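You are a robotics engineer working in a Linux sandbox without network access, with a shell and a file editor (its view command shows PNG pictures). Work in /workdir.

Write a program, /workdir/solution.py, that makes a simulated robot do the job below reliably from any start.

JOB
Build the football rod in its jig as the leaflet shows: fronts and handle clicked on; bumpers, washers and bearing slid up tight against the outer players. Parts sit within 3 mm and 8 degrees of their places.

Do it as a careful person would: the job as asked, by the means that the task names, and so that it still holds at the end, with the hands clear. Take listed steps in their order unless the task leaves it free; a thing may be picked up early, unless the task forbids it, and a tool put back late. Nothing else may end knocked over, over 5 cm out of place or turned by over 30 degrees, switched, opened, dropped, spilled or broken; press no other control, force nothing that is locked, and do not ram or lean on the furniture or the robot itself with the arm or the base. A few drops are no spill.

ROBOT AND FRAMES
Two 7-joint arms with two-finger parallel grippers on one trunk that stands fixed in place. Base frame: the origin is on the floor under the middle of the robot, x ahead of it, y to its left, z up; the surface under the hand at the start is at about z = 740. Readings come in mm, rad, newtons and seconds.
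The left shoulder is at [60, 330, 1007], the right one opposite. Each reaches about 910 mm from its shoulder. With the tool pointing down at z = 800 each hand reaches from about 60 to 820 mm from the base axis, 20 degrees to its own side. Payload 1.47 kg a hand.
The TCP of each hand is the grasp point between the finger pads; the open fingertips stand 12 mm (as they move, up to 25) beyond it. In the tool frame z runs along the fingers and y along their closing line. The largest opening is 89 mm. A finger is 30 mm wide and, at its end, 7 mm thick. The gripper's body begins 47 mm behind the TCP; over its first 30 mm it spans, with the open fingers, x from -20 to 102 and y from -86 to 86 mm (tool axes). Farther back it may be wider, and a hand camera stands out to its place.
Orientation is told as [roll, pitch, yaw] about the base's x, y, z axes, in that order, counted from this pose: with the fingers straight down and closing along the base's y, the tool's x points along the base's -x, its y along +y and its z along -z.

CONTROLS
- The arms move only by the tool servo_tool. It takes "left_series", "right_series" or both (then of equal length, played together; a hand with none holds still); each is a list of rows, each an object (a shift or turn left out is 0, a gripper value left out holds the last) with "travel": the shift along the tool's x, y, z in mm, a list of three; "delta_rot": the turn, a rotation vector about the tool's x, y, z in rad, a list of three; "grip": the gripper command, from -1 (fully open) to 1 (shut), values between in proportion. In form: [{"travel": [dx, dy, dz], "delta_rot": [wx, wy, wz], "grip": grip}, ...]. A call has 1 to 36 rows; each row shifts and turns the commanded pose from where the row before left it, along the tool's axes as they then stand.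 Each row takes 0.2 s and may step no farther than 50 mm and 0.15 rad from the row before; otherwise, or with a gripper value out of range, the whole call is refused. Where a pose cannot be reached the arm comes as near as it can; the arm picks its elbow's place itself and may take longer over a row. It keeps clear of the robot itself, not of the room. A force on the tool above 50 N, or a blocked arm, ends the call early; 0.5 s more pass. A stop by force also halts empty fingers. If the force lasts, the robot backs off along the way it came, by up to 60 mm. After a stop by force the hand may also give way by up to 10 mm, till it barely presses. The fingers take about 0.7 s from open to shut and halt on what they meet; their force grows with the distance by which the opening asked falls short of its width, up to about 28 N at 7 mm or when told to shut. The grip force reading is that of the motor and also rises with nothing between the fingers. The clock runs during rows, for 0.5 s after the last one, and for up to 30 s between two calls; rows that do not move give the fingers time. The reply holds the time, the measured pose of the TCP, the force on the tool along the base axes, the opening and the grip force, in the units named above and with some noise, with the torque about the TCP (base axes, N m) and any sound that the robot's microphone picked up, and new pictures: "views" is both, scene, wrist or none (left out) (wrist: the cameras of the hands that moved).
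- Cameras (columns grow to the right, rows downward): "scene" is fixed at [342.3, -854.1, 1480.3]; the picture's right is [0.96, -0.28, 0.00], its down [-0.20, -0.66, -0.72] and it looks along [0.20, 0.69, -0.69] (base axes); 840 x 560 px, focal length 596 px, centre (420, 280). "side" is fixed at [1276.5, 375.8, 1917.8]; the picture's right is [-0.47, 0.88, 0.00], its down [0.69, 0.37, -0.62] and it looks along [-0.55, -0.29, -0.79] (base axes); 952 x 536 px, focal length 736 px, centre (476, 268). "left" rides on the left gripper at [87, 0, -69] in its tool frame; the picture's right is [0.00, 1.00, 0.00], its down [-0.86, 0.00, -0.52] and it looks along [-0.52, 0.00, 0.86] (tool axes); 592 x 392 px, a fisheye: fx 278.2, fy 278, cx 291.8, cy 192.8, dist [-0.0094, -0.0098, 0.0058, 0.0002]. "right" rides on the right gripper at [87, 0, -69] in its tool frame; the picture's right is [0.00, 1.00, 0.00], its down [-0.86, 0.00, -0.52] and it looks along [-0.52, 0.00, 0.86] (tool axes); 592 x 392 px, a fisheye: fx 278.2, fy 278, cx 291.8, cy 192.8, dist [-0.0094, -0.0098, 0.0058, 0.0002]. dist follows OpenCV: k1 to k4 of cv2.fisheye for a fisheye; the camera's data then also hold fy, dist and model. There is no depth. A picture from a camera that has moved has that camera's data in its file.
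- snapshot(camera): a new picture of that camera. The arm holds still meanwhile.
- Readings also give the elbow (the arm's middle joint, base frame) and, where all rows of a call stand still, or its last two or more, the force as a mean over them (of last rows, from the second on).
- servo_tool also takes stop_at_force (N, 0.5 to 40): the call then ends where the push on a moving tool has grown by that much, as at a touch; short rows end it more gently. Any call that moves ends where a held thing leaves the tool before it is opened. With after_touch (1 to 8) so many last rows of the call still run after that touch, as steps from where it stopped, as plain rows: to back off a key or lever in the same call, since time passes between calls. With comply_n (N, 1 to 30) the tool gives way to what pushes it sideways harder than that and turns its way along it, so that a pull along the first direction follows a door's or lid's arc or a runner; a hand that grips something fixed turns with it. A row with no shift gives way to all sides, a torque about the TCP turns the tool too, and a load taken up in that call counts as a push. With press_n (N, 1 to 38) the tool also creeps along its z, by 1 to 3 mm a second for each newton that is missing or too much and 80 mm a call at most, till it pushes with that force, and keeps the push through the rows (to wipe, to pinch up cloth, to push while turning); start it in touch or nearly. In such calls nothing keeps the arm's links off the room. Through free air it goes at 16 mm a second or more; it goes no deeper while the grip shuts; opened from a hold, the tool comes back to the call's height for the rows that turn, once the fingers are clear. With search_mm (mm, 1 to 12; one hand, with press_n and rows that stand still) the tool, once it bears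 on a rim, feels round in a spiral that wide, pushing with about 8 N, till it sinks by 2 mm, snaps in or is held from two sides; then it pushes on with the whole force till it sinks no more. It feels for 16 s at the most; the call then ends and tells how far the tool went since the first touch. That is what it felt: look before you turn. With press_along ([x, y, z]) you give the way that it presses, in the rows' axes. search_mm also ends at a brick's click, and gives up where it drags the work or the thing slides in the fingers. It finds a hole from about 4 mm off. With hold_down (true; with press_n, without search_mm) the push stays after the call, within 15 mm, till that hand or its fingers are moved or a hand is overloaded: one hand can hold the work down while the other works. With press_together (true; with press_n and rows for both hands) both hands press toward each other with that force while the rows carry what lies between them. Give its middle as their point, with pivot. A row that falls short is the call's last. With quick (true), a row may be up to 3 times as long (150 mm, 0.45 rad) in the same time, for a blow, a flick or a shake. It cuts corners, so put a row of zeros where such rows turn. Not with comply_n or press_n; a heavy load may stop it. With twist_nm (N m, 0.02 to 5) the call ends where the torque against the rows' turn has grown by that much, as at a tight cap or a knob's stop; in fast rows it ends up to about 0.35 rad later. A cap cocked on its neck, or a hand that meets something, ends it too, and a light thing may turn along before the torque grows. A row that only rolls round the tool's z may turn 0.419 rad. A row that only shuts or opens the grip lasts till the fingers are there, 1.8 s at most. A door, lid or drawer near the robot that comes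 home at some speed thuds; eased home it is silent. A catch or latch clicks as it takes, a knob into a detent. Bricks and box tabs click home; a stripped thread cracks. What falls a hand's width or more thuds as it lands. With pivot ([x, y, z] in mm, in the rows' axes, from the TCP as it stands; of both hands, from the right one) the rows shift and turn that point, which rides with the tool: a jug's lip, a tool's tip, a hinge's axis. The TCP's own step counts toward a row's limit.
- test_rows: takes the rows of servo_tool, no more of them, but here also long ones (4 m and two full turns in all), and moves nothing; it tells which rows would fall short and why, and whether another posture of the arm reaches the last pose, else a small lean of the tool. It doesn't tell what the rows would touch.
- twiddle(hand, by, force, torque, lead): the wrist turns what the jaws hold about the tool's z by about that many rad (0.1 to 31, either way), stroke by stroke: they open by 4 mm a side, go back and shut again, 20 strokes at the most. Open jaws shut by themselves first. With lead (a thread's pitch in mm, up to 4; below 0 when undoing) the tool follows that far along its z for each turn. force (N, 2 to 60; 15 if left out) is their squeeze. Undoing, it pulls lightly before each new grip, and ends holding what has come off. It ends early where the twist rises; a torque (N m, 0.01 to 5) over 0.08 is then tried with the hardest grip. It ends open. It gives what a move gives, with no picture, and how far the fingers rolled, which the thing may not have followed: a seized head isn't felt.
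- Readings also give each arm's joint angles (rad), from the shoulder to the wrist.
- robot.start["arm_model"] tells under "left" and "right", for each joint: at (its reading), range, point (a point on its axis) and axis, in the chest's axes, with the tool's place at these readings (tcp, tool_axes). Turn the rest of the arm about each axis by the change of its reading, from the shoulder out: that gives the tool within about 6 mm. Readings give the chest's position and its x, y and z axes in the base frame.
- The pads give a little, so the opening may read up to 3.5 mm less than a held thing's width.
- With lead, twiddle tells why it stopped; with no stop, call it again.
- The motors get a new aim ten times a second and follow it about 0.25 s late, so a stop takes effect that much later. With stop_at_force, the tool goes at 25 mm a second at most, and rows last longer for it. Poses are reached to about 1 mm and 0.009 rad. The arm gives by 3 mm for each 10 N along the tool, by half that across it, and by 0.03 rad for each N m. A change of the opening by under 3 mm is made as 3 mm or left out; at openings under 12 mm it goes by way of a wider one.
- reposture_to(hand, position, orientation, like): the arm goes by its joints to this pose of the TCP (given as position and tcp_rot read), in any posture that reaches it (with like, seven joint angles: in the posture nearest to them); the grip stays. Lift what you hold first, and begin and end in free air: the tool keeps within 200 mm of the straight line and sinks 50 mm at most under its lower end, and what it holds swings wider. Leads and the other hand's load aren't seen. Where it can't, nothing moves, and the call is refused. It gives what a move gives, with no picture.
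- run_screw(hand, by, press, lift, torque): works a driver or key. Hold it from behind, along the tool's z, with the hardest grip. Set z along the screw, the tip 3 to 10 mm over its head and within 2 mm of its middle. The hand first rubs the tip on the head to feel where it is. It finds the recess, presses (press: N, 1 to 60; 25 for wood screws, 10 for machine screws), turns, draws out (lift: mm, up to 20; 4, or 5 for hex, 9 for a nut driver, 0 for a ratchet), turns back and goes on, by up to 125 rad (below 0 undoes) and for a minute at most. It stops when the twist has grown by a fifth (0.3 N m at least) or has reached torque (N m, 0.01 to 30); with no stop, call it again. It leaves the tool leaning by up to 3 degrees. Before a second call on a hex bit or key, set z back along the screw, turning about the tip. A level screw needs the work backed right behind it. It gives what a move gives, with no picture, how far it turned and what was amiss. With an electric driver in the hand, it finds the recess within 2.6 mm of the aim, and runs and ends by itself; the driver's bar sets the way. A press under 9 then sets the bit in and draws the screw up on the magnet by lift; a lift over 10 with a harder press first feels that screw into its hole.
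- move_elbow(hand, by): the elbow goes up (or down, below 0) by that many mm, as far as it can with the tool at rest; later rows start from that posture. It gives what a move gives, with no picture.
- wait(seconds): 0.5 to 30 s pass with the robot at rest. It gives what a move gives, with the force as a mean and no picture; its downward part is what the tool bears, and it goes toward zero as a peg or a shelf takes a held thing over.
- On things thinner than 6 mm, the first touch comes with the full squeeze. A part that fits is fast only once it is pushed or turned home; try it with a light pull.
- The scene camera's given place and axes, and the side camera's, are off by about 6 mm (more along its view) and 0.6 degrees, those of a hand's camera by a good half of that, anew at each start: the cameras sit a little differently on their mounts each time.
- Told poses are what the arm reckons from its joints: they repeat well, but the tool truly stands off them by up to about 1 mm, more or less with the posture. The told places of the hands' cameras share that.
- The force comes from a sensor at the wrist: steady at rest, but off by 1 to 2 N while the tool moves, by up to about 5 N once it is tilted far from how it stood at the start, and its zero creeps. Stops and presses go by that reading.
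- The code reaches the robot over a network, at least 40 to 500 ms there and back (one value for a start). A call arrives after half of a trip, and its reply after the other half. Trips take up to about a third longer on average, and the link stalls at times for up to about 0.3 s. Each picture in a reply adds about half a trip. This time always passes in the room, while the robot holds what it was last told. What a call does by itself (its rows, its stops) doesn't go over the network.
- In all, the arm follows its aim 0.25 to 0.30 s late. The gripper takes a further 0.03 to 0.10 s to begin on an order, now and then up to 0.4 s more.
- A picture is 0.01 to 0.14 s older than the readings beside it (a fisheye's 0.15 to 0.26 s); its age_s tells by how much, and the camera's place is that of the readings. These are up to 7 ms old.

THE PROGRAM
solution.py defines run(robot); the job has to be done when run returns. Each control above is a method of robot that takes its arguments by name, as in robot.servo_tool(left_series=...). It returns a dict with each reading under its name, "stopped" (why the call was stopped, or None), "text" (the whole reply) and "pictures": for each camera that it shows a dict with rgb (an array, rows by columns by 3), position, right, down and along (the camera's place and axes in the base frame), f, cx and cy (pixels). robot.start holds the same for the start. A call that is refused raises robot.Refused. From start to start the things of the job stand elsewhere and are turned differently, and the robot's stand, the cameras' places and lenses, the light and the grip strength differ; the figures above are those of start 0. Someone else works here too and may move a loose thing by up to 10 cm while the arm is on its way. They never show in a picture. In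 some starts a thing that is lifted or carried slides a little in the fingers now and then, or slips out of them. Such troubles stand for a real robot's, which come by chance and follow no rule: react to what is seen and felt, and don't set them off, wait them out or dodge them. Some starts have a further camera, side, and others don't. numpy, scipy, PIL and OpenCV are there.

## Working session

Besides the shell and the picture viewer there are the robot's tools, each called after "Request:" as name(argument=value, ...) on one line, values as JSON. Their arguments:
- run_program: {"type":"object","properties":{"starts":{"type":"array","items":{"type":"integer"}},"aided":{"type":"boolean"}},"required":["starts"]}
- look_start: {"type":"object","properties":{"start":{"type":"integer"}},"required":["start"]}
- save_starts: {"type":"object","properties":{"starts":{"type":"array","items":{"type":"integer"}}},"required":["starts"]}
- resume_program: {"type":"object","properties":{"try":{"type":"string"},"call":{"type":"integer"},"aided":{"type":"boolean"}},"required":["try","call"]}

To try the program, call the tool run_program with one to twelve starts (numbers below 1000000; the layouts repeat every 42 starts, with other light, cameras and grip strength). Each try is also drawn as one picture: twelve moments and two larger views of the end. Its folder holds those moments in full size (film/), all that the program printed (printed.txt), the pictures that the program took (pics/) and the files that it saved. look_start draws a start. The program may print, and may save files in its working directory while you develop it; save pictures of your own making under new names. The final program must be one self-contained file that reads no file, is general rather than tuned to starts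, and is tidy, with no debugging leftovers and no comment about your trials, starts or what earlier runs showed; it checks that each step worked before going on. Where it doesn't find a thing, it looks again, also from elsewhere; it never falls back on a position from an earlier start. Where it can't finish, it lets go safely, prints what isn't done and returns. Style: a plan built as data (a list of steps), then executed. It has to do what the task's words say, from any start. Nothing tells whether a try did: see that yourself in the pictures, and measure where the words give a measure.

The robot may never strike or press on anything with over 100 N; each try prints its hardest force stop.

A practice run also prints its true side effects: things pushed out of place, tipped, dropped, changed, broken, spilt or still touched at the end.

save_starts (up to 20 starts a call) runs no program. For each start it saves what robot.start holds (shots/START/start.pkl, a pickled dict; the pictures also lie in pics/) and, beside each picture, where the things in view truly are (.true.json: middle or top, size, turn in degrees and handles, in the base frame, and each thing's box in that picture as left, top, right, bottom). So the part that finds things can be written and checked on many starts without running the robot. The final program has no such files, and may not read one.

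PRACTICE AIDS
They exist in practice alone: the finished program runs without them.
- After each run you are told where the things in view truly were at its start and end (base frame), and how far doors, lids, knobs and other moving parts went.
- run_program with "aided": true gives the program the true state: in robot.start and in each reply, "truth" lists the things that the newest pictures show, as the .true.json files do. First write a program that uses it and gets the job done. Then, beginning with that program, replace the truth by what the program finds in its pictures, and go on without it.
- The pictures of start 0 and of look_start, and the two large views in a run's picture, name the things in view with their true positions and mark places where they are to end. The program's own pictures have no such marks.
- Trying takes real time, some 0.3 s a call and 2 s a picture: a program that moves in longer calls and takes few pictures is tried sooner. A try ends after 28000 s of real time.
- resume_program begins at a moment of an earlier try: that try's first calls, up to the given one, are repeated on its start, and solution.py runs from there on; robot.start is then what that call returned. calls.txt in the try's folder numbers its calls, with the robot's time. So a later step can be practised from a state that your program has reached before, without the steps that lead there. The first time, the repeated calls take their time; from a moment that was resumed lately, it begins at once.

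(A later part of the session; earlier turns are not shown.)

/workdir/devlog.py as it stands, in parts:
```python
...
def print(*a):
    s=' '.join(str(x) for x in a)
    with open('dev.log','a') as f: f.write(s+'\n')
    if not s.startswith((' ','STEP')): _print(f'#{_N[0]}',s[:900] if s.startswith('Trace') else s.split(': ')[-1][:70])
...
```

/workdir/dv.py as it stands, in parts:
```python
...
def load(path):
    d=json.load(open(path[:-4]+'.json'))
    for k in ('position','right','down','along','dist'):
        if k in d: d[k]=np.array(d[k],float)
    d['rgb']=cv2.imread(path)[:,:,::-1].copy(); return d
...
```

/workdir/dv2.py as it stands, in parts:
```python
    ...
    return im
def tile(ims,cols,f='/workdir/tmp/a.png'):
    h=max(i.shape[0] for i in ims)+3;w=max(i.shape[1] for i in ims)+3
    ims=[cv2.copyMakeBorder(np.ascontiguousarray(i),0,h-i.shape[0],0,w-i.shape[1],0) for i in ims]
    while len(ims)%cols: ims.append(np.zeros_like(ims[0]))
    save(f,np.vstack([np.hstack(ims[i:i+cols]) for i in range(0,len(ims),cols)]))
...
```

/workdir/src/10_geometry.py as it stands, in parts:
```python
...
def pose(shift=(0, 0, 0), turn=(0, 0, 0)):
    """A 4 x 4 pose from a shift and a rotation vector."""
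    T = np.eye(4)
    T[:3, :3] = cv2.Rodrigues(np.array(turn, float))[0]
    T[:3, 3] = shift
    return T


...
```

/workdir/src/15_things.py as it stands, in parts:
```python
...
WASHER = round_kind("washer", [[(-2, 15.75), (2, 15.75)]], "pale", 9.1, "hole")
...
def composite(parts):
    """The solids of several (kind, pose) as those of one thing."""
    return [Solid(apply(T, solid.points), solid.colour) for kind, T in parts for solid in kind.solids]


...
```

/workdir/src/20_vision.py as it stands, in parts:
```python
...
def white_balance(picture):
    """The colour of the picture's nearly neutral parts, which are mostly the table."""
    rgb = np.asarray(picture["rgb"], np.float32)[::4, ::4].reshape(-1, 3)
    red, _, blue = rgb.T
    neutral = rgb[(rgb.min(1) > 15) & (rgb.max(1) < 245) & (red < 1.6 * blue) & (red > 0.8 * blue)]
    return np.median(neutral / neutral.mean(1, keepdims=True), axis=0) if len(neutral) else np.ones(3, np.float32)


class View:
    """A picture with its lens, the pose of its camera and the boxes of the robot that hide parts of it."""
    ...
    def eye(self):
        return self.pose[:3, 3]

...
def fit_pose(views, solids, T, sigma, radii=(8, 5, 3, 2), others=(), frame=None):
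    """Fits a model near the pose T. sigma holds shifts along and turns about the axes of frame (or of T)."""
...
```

```bash
cd /workdir && md5sum solution.py final_v2.py && ls runs/049_start39 runs/049_start39/film && ls runs/049_start39/pics | tail -6 && ls runs/049_start40/pics | tail -6; grep -n "WASHER\b.*=\|^BUMPER\|^BEARING\|ROD_R" src/15_things.py; sed -n "/^def fit_ring/,/^def click_handle/p" src/60_steps.py
```

```text
5f31ef7dfb784305fa20b8e9a2650049  solution.py
5f31ef7dfb784305fa20b8e9a2650049  final_v2.py
runs/049_start39:
calls.txt
film
film.png
pics
printed.txt
solution.py

runs/049_start39/film:
00_0s.png
01_42s.png
02_75s.png
03_112s.png
04_170s.png
05_214s.png
06_312s.png
07_398s.png
08_544s.png
09_745s.png
10_829s.png
11_956s.png
559_left.json
559_left.png
561_left.json
561_left.png
575_left.json
575_left.png
516_left.json
516_left.png
518_left.json
518_left.png
530_left.json
530_left.png
16:ROD_RADIUS = 8.0
87:BUMPER = round_kind("bumper", spool(12.5, 8, 14.9, 13.7, 1.4), "rubber", 8.7, None)
88:WASHER = round_kind("washer", [[(-2, 15.75), (2, 15.75)]], "pale", 9.1, "hole")
89:BEARING = round_kind("bearing", spool(16.5, 4.6, 18.7, 17.1, 0.5), "pale", 8.1, "hole")
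96:           round_boxes(ROD_RADIUS, -ROD_END, ROD_END), ROD_RADIUS, ROD_END)
def fit_ring(bench, kind, side):
    thing = threaded(bench, kind, side) or thread(bench, kind, side)
    for allowed in (1.2, 1.8, 2.3):
        if gap_of(bench, thing, side) < allowed:
            return
        shove(bench, thing, side)
    raise Trouble(f"the {kind.name} does not go up tight")


def click_handle(bench):
```

View /workdir/runs/049_start39/film.png

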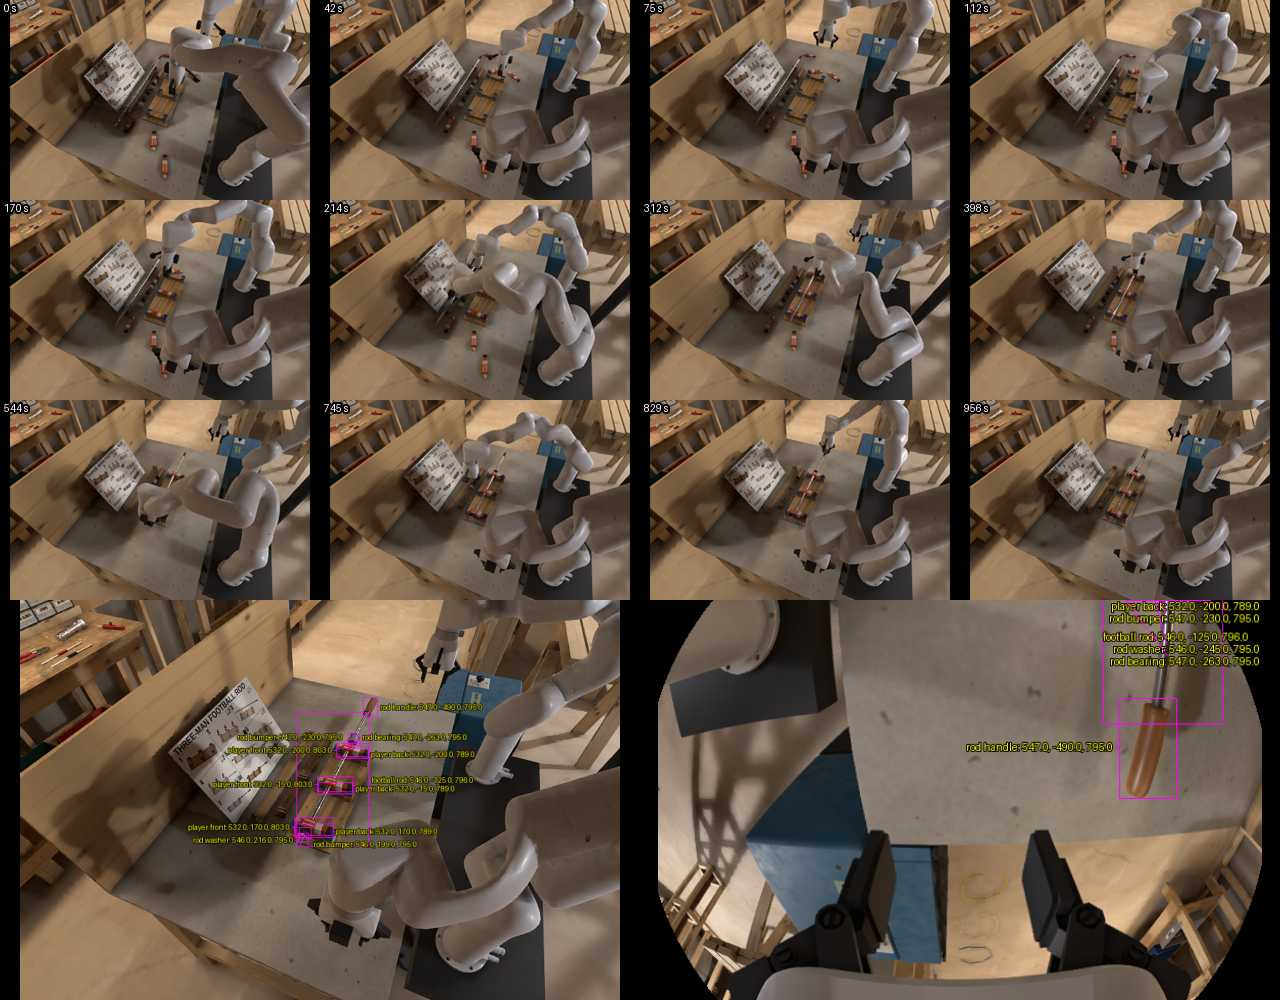

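```bash
cd /workdir && cat > m89.py <<'EOF'
from dv2 import *
import sys,os
ims=[]
for st,P in eval(sys.argv[1]):
    fs=sorted(glob.glob(f'/workdir/runs/{st}/pics/*_left.png'))
    for f in fs[-3:]:
        pic=load(f);v=View(pic,np.ones(3,np.float32),np.eye(4))
        u=v.project(np.array([P],float));u=np.array(u[0] if isinstance(u,tuple) else u).reshape(-1)[:2]
        im=cv2.copyMakeBorder(pic['rgb'],80,80,80,80,cv2.BORDER_CONSTANT);x,y=np.clip(np.round(u).astype(int),0,(591,391))+80
        c=cv2.resize(np.clip(im[y-55:y+55,x-55:x+55]*1.5,0,255).astype(np.uint8),None,fx=3.6,fy=3.6,interpolation=cv2.INTER_CUBIC)
        cv2.putText(c,st[-2:]+' '+os.path.basename(f)[:3],(4,16),0,.6,(255,255,0),2);ims.append(c)
cv2.imwrite('/workdir/tmp/a.png',np.vstack([np.hstack(ims[i:i+3]) for i in range(0,len(ims),3)])[...,::-1])
EOF
python m89.py "[('049_start39',(546,212,795)),('049_start40',(546,362,795)),('049_start38',(546,312,795))]"; sed -n "/^def gap_of/,/^def fit_ring/p" src/60_steps.py; sed -n "/^def shove/,/^$/p" src/60_steps.py | head -0
```

```text
def gap_of(bench, thing, side):
    """Looks down at a fitting on the rod and returns how far it is from its place."""
    rod, kind = bench.rod, thing.kind
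    out, seat = out_of(rod.pose, side, thing.pose), seat_of(kind, side)
    for yaws in ((np.pi, 0), (0, np.pi)):
        view = look_at(bench, thing.pose[:3, 3], 150, yaws, hands=[bench.hand(side)])
        if out < seat + 20 and kind is not HANDLE and not in_nest(bench, view, side):
            raise Trouble("the players do not lie in their nests")
        found = sight_fitting(bench, view, kind, side, out)
        if found is not None:
            thing.pose = on_rod(rod.pose, side, found)
            return found - seat
    thing.loose = True
    search(bench, thing, thing.pose)
    raise Trouble(f"the {kind.name} is not on the rod")


def threaded(bench, kind, side):
    """The fitting of that kind that is on that end of the rod, or None."""
    return next((thing for thing in bench.fittings
                 if thing.kind is kind and not thing.loose and out_of(bench.rod.pose, side, thing.pose) > 0), None)


def fit_ring(bench, kind, side):Traceback (most recent call last):
  File "/workdir/m89.py", line 8, in <module>
    u=v.project(np.array([P],float));u=np.array(u[0] if isinstance(u,tuple) else u).reshape(-1)[:2]
      ^^^^^^^^^
AttributeError: 'View' object has no attribute 'project'
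```

View /workdir/tmp/a.png

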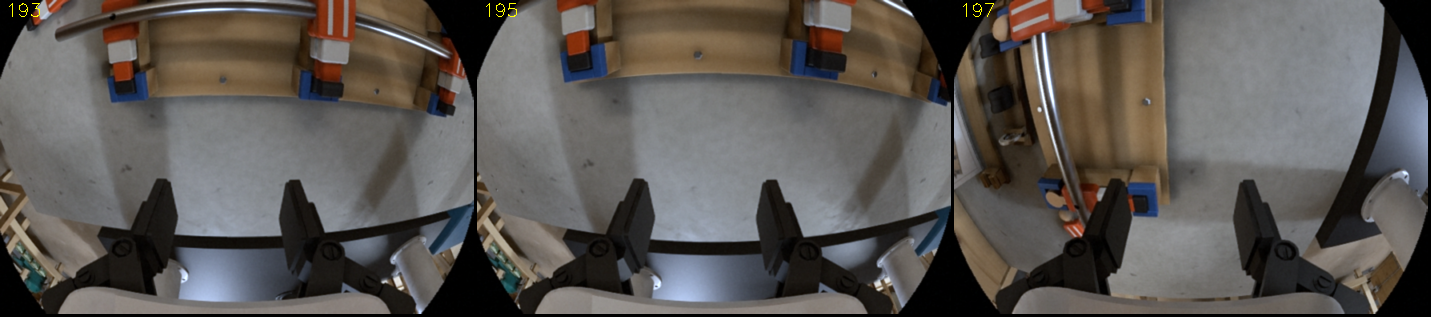

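```bash
cd /workdir && grep -n "    def " src/20_vision.py | head; sed -i 's/v.project(/v.pixels(/' m89.py; grep -n "def pixels" -A8 src/20_vision.py; python m89.py "[('049_start39',(546,212,795)),('049_start40',(546,362,795)),('049_start38',(546,312,795))]" && echo ok
```

```text
16:    def __init__(self, picture, balance, mount=np.eye(4), blockers=()):
27:    def eye(self):
30:    def lens(self, q):
39:    def pixels(self, points):
42:    def shows(self, pixels, margin=2):
49:    def sample(self, pixels):
54:    def hidden(self, points, others=()):
162:    def __init__(self, views, solids, place, sigma, radii=(8, 5, 3, 2), others=()):
177:            def misses(x):
218:    def __init__(self, view, middle, reach, height, size, masks=()):
39:    def pixels(self, points):
40-        return self.lens(apply(inverse(self.pose), points))
41-
42-    def shows(self, pixels, margin=2):
43-        size = np.array(self.rgb.shape[1::-1])
44-        inside = np.all((pixels > margin) & (pixels < size - 1 - margin), axis=-1)
45-        if self.dist is not None:
46-            inside &= np.linalg.norm((pixels - self.centre) / self.focal, axis=-1) < 1.03 - margin / self.focal[0]
47-        return inside
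ok
```

View /workdir/tmp/a.png

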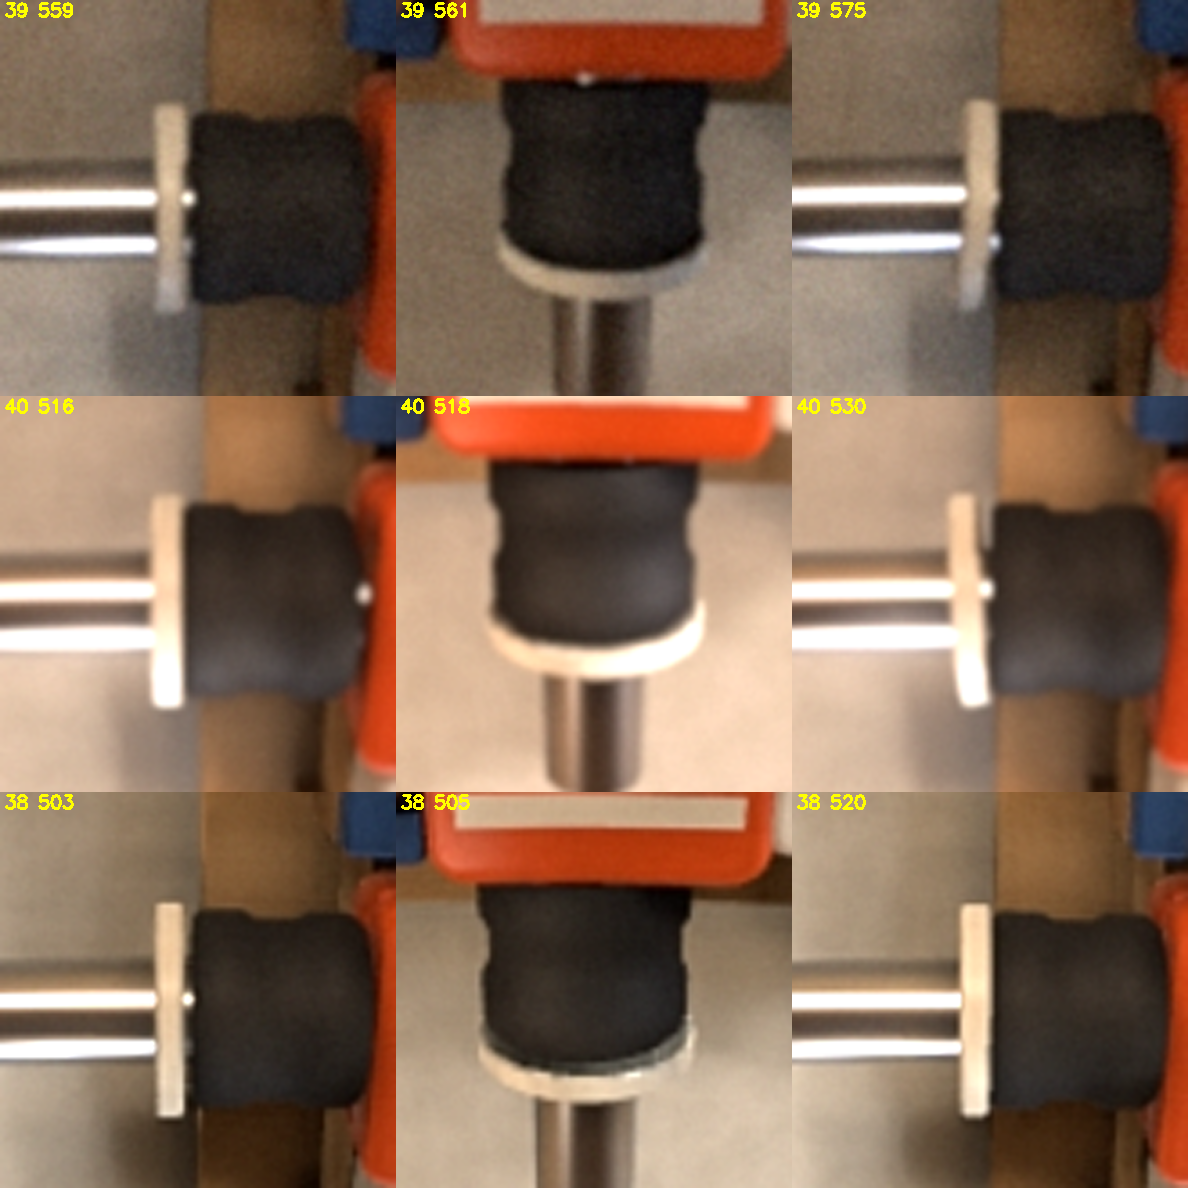

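```bash
cd /workdir && cat > m90.py <<'EOF'
from dv2 import *
END={32:(532,35.5,[(251,265),(-179,-193,-212,-439)],(221,35,-150)),33:(532,35.3,[(249,264),(-180,-195,-213,-440)],(220,36,-150)),
34:(532,-114.7,[(100,115),(-330,-344,-363,-590)],(70,-114,-300)),35:(582,-64,[(150,165),(-279,-293,-312,-539)],(121,-64,-249)),
36:(532,85,[(299,314),(-130,-145,-163,-390)],(270,85,-100)),37:(582,36,[(250,265),(-179,-194,-212,-439)],(221,35,-150)),
38:(532,85,[(299,314),(-130,-145,-163,-390)],(270,85,-100)),39:(532,-15,[(199,216),(-230,-245,-263,-490)],(170,-15,-200)),
40:(532,135,[(350,365),(-80,-95,-113,-340)],(320,135,-50)),41:(532,36,[(251,265),(-179,-194,-212,-439)],(221,35,-150))}
for st,(jx,jy,(l,r),fr) in END.items():
    off=np.array([*l,*r,*fr])-jy-np.array([214.5,229,-214.5,-229,-247.5,-475,185,0,-185])
    D=f'/workdir/runs/049_start{st}/pics/';f=sorted(glob.glob(D+'*_left.png'))[-1]
    v=View(load(f),white_balance(load(D+'000_left.png')) if glob.glob(D+'000_left.png') else np.ones(3,np.float32))
    best=None
    for dy in (-3,-1.5,0,1.5,3):
        for dx in (-3,0,3):
            fit=fit_pose([v],composite([(WASHER,np.eye(4))]),pose((jx+14+dx,l[1]+dy,795)),(3,3,2,.15,.01,.15),(5,3,2,2))
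            if best is None or fit.agreement>best.agreement: best=fit
    a=best.pose[:3,1]
    print(st,'worst along-rod offset %.1f'%np.abs(off).max(),'| washer fit %.2f'%best.agreement,'yaw %.1f pitch %.1f tilt %.1f deg'%(np.degrees(np.arcsin(a[0])),np.degrees(np.arcsin(a[2])),np.degrees(np.arccos(abs(a[1])))))
EOF
python m90.py; tail -4 runs/049_start39/calls.txt; cat runs/049_start*/printed.txt | sort | uniq -c
```

```text
32 worst along-rod offset 1.0 | washer fit 0.87 yaw -0.2 pitch -0.9 tilt 0.9 deg
33 worst along-rod offset 1.3 | washer fit 1.00 yaw 0.6 pitch -0.9 tilt 1.1 deg
34 worst along-rod offset 0.8 | washer fit 0.85 yaw -0.3 pitch 0.3 tilt 0.5 deg
35 worst along-rod offset 0.5 | washer fit 0.94 yaw -1.1 pitch -0.8 tilt 1.4 deg
36 worst along-rod offset 1.0 | washer fit 1.00 yaw 0.9 pitch 0.1 tilt 0.9 deg
37 worst along-rod offset 1.0 | washer fit 1.00 yaw 0.4 pitch -0.1 tilt 0.4 deg
38 worst along-rod offset 1.0 | washer fit 0.94 yaw 0.2 pitch -0.9 tilt 0.9 deg
39 worst along-rod offset 2.0 | washer fit 0.88 yaw 3.1 pitch -0.1 tilt 3.1 deg
40 worst along-rod offset 1.0 | washer fit 1.00 yaw -3.1 pitch 1.1 tilt 3.3 deg
41 worst along-rod offset 1.0 | washer fit 1.00 yaw 0.7 pitch -0.2 tilt 0.7 deg
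523 949.8 s snapshot
524 951.3 s servo_tool
525 954.7 s reposture_to
526 955.6 s servo_tool
     10 The football rod is built.
      1 click the left front on: the front slipped out of the fingers
      2 click the middle front on: the front slipped out of the fingers
      1 click the right front on: the front does not go down into its place
      1 lay the left back in its nest: the back is not where it was
      1 lay the middle back in its nest: the back slipped out of the fingers
      1 lay the right back in its nest: the fingers met something beside the back
```

```bash
cd /workdir && cmp solution.py runs/049_start41/solution.py && echo "same as tested" && grep -n -i -E "\bopen\(|truth|pickle|imread|np\.load|imwrite|debug|trial|start [0-9]|earlier run" solution.py; grep -E "^(import|from) " solution.py; grep -c "print(" solution.py; wc -l solution.py
```

```text
same as tested
import time
from collections import namedtuple
from contextlib import suppress
from functools import lru_cache
from itertools import product
import cv2
import numpy as np
from scipy.sparse import csr_matrix
from scipy.sparse.csgraph import dijkstra
from scipy.spatial import ConvexHull
from scipy.spatial.transform import Rotation
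2
2312 solution.py
```

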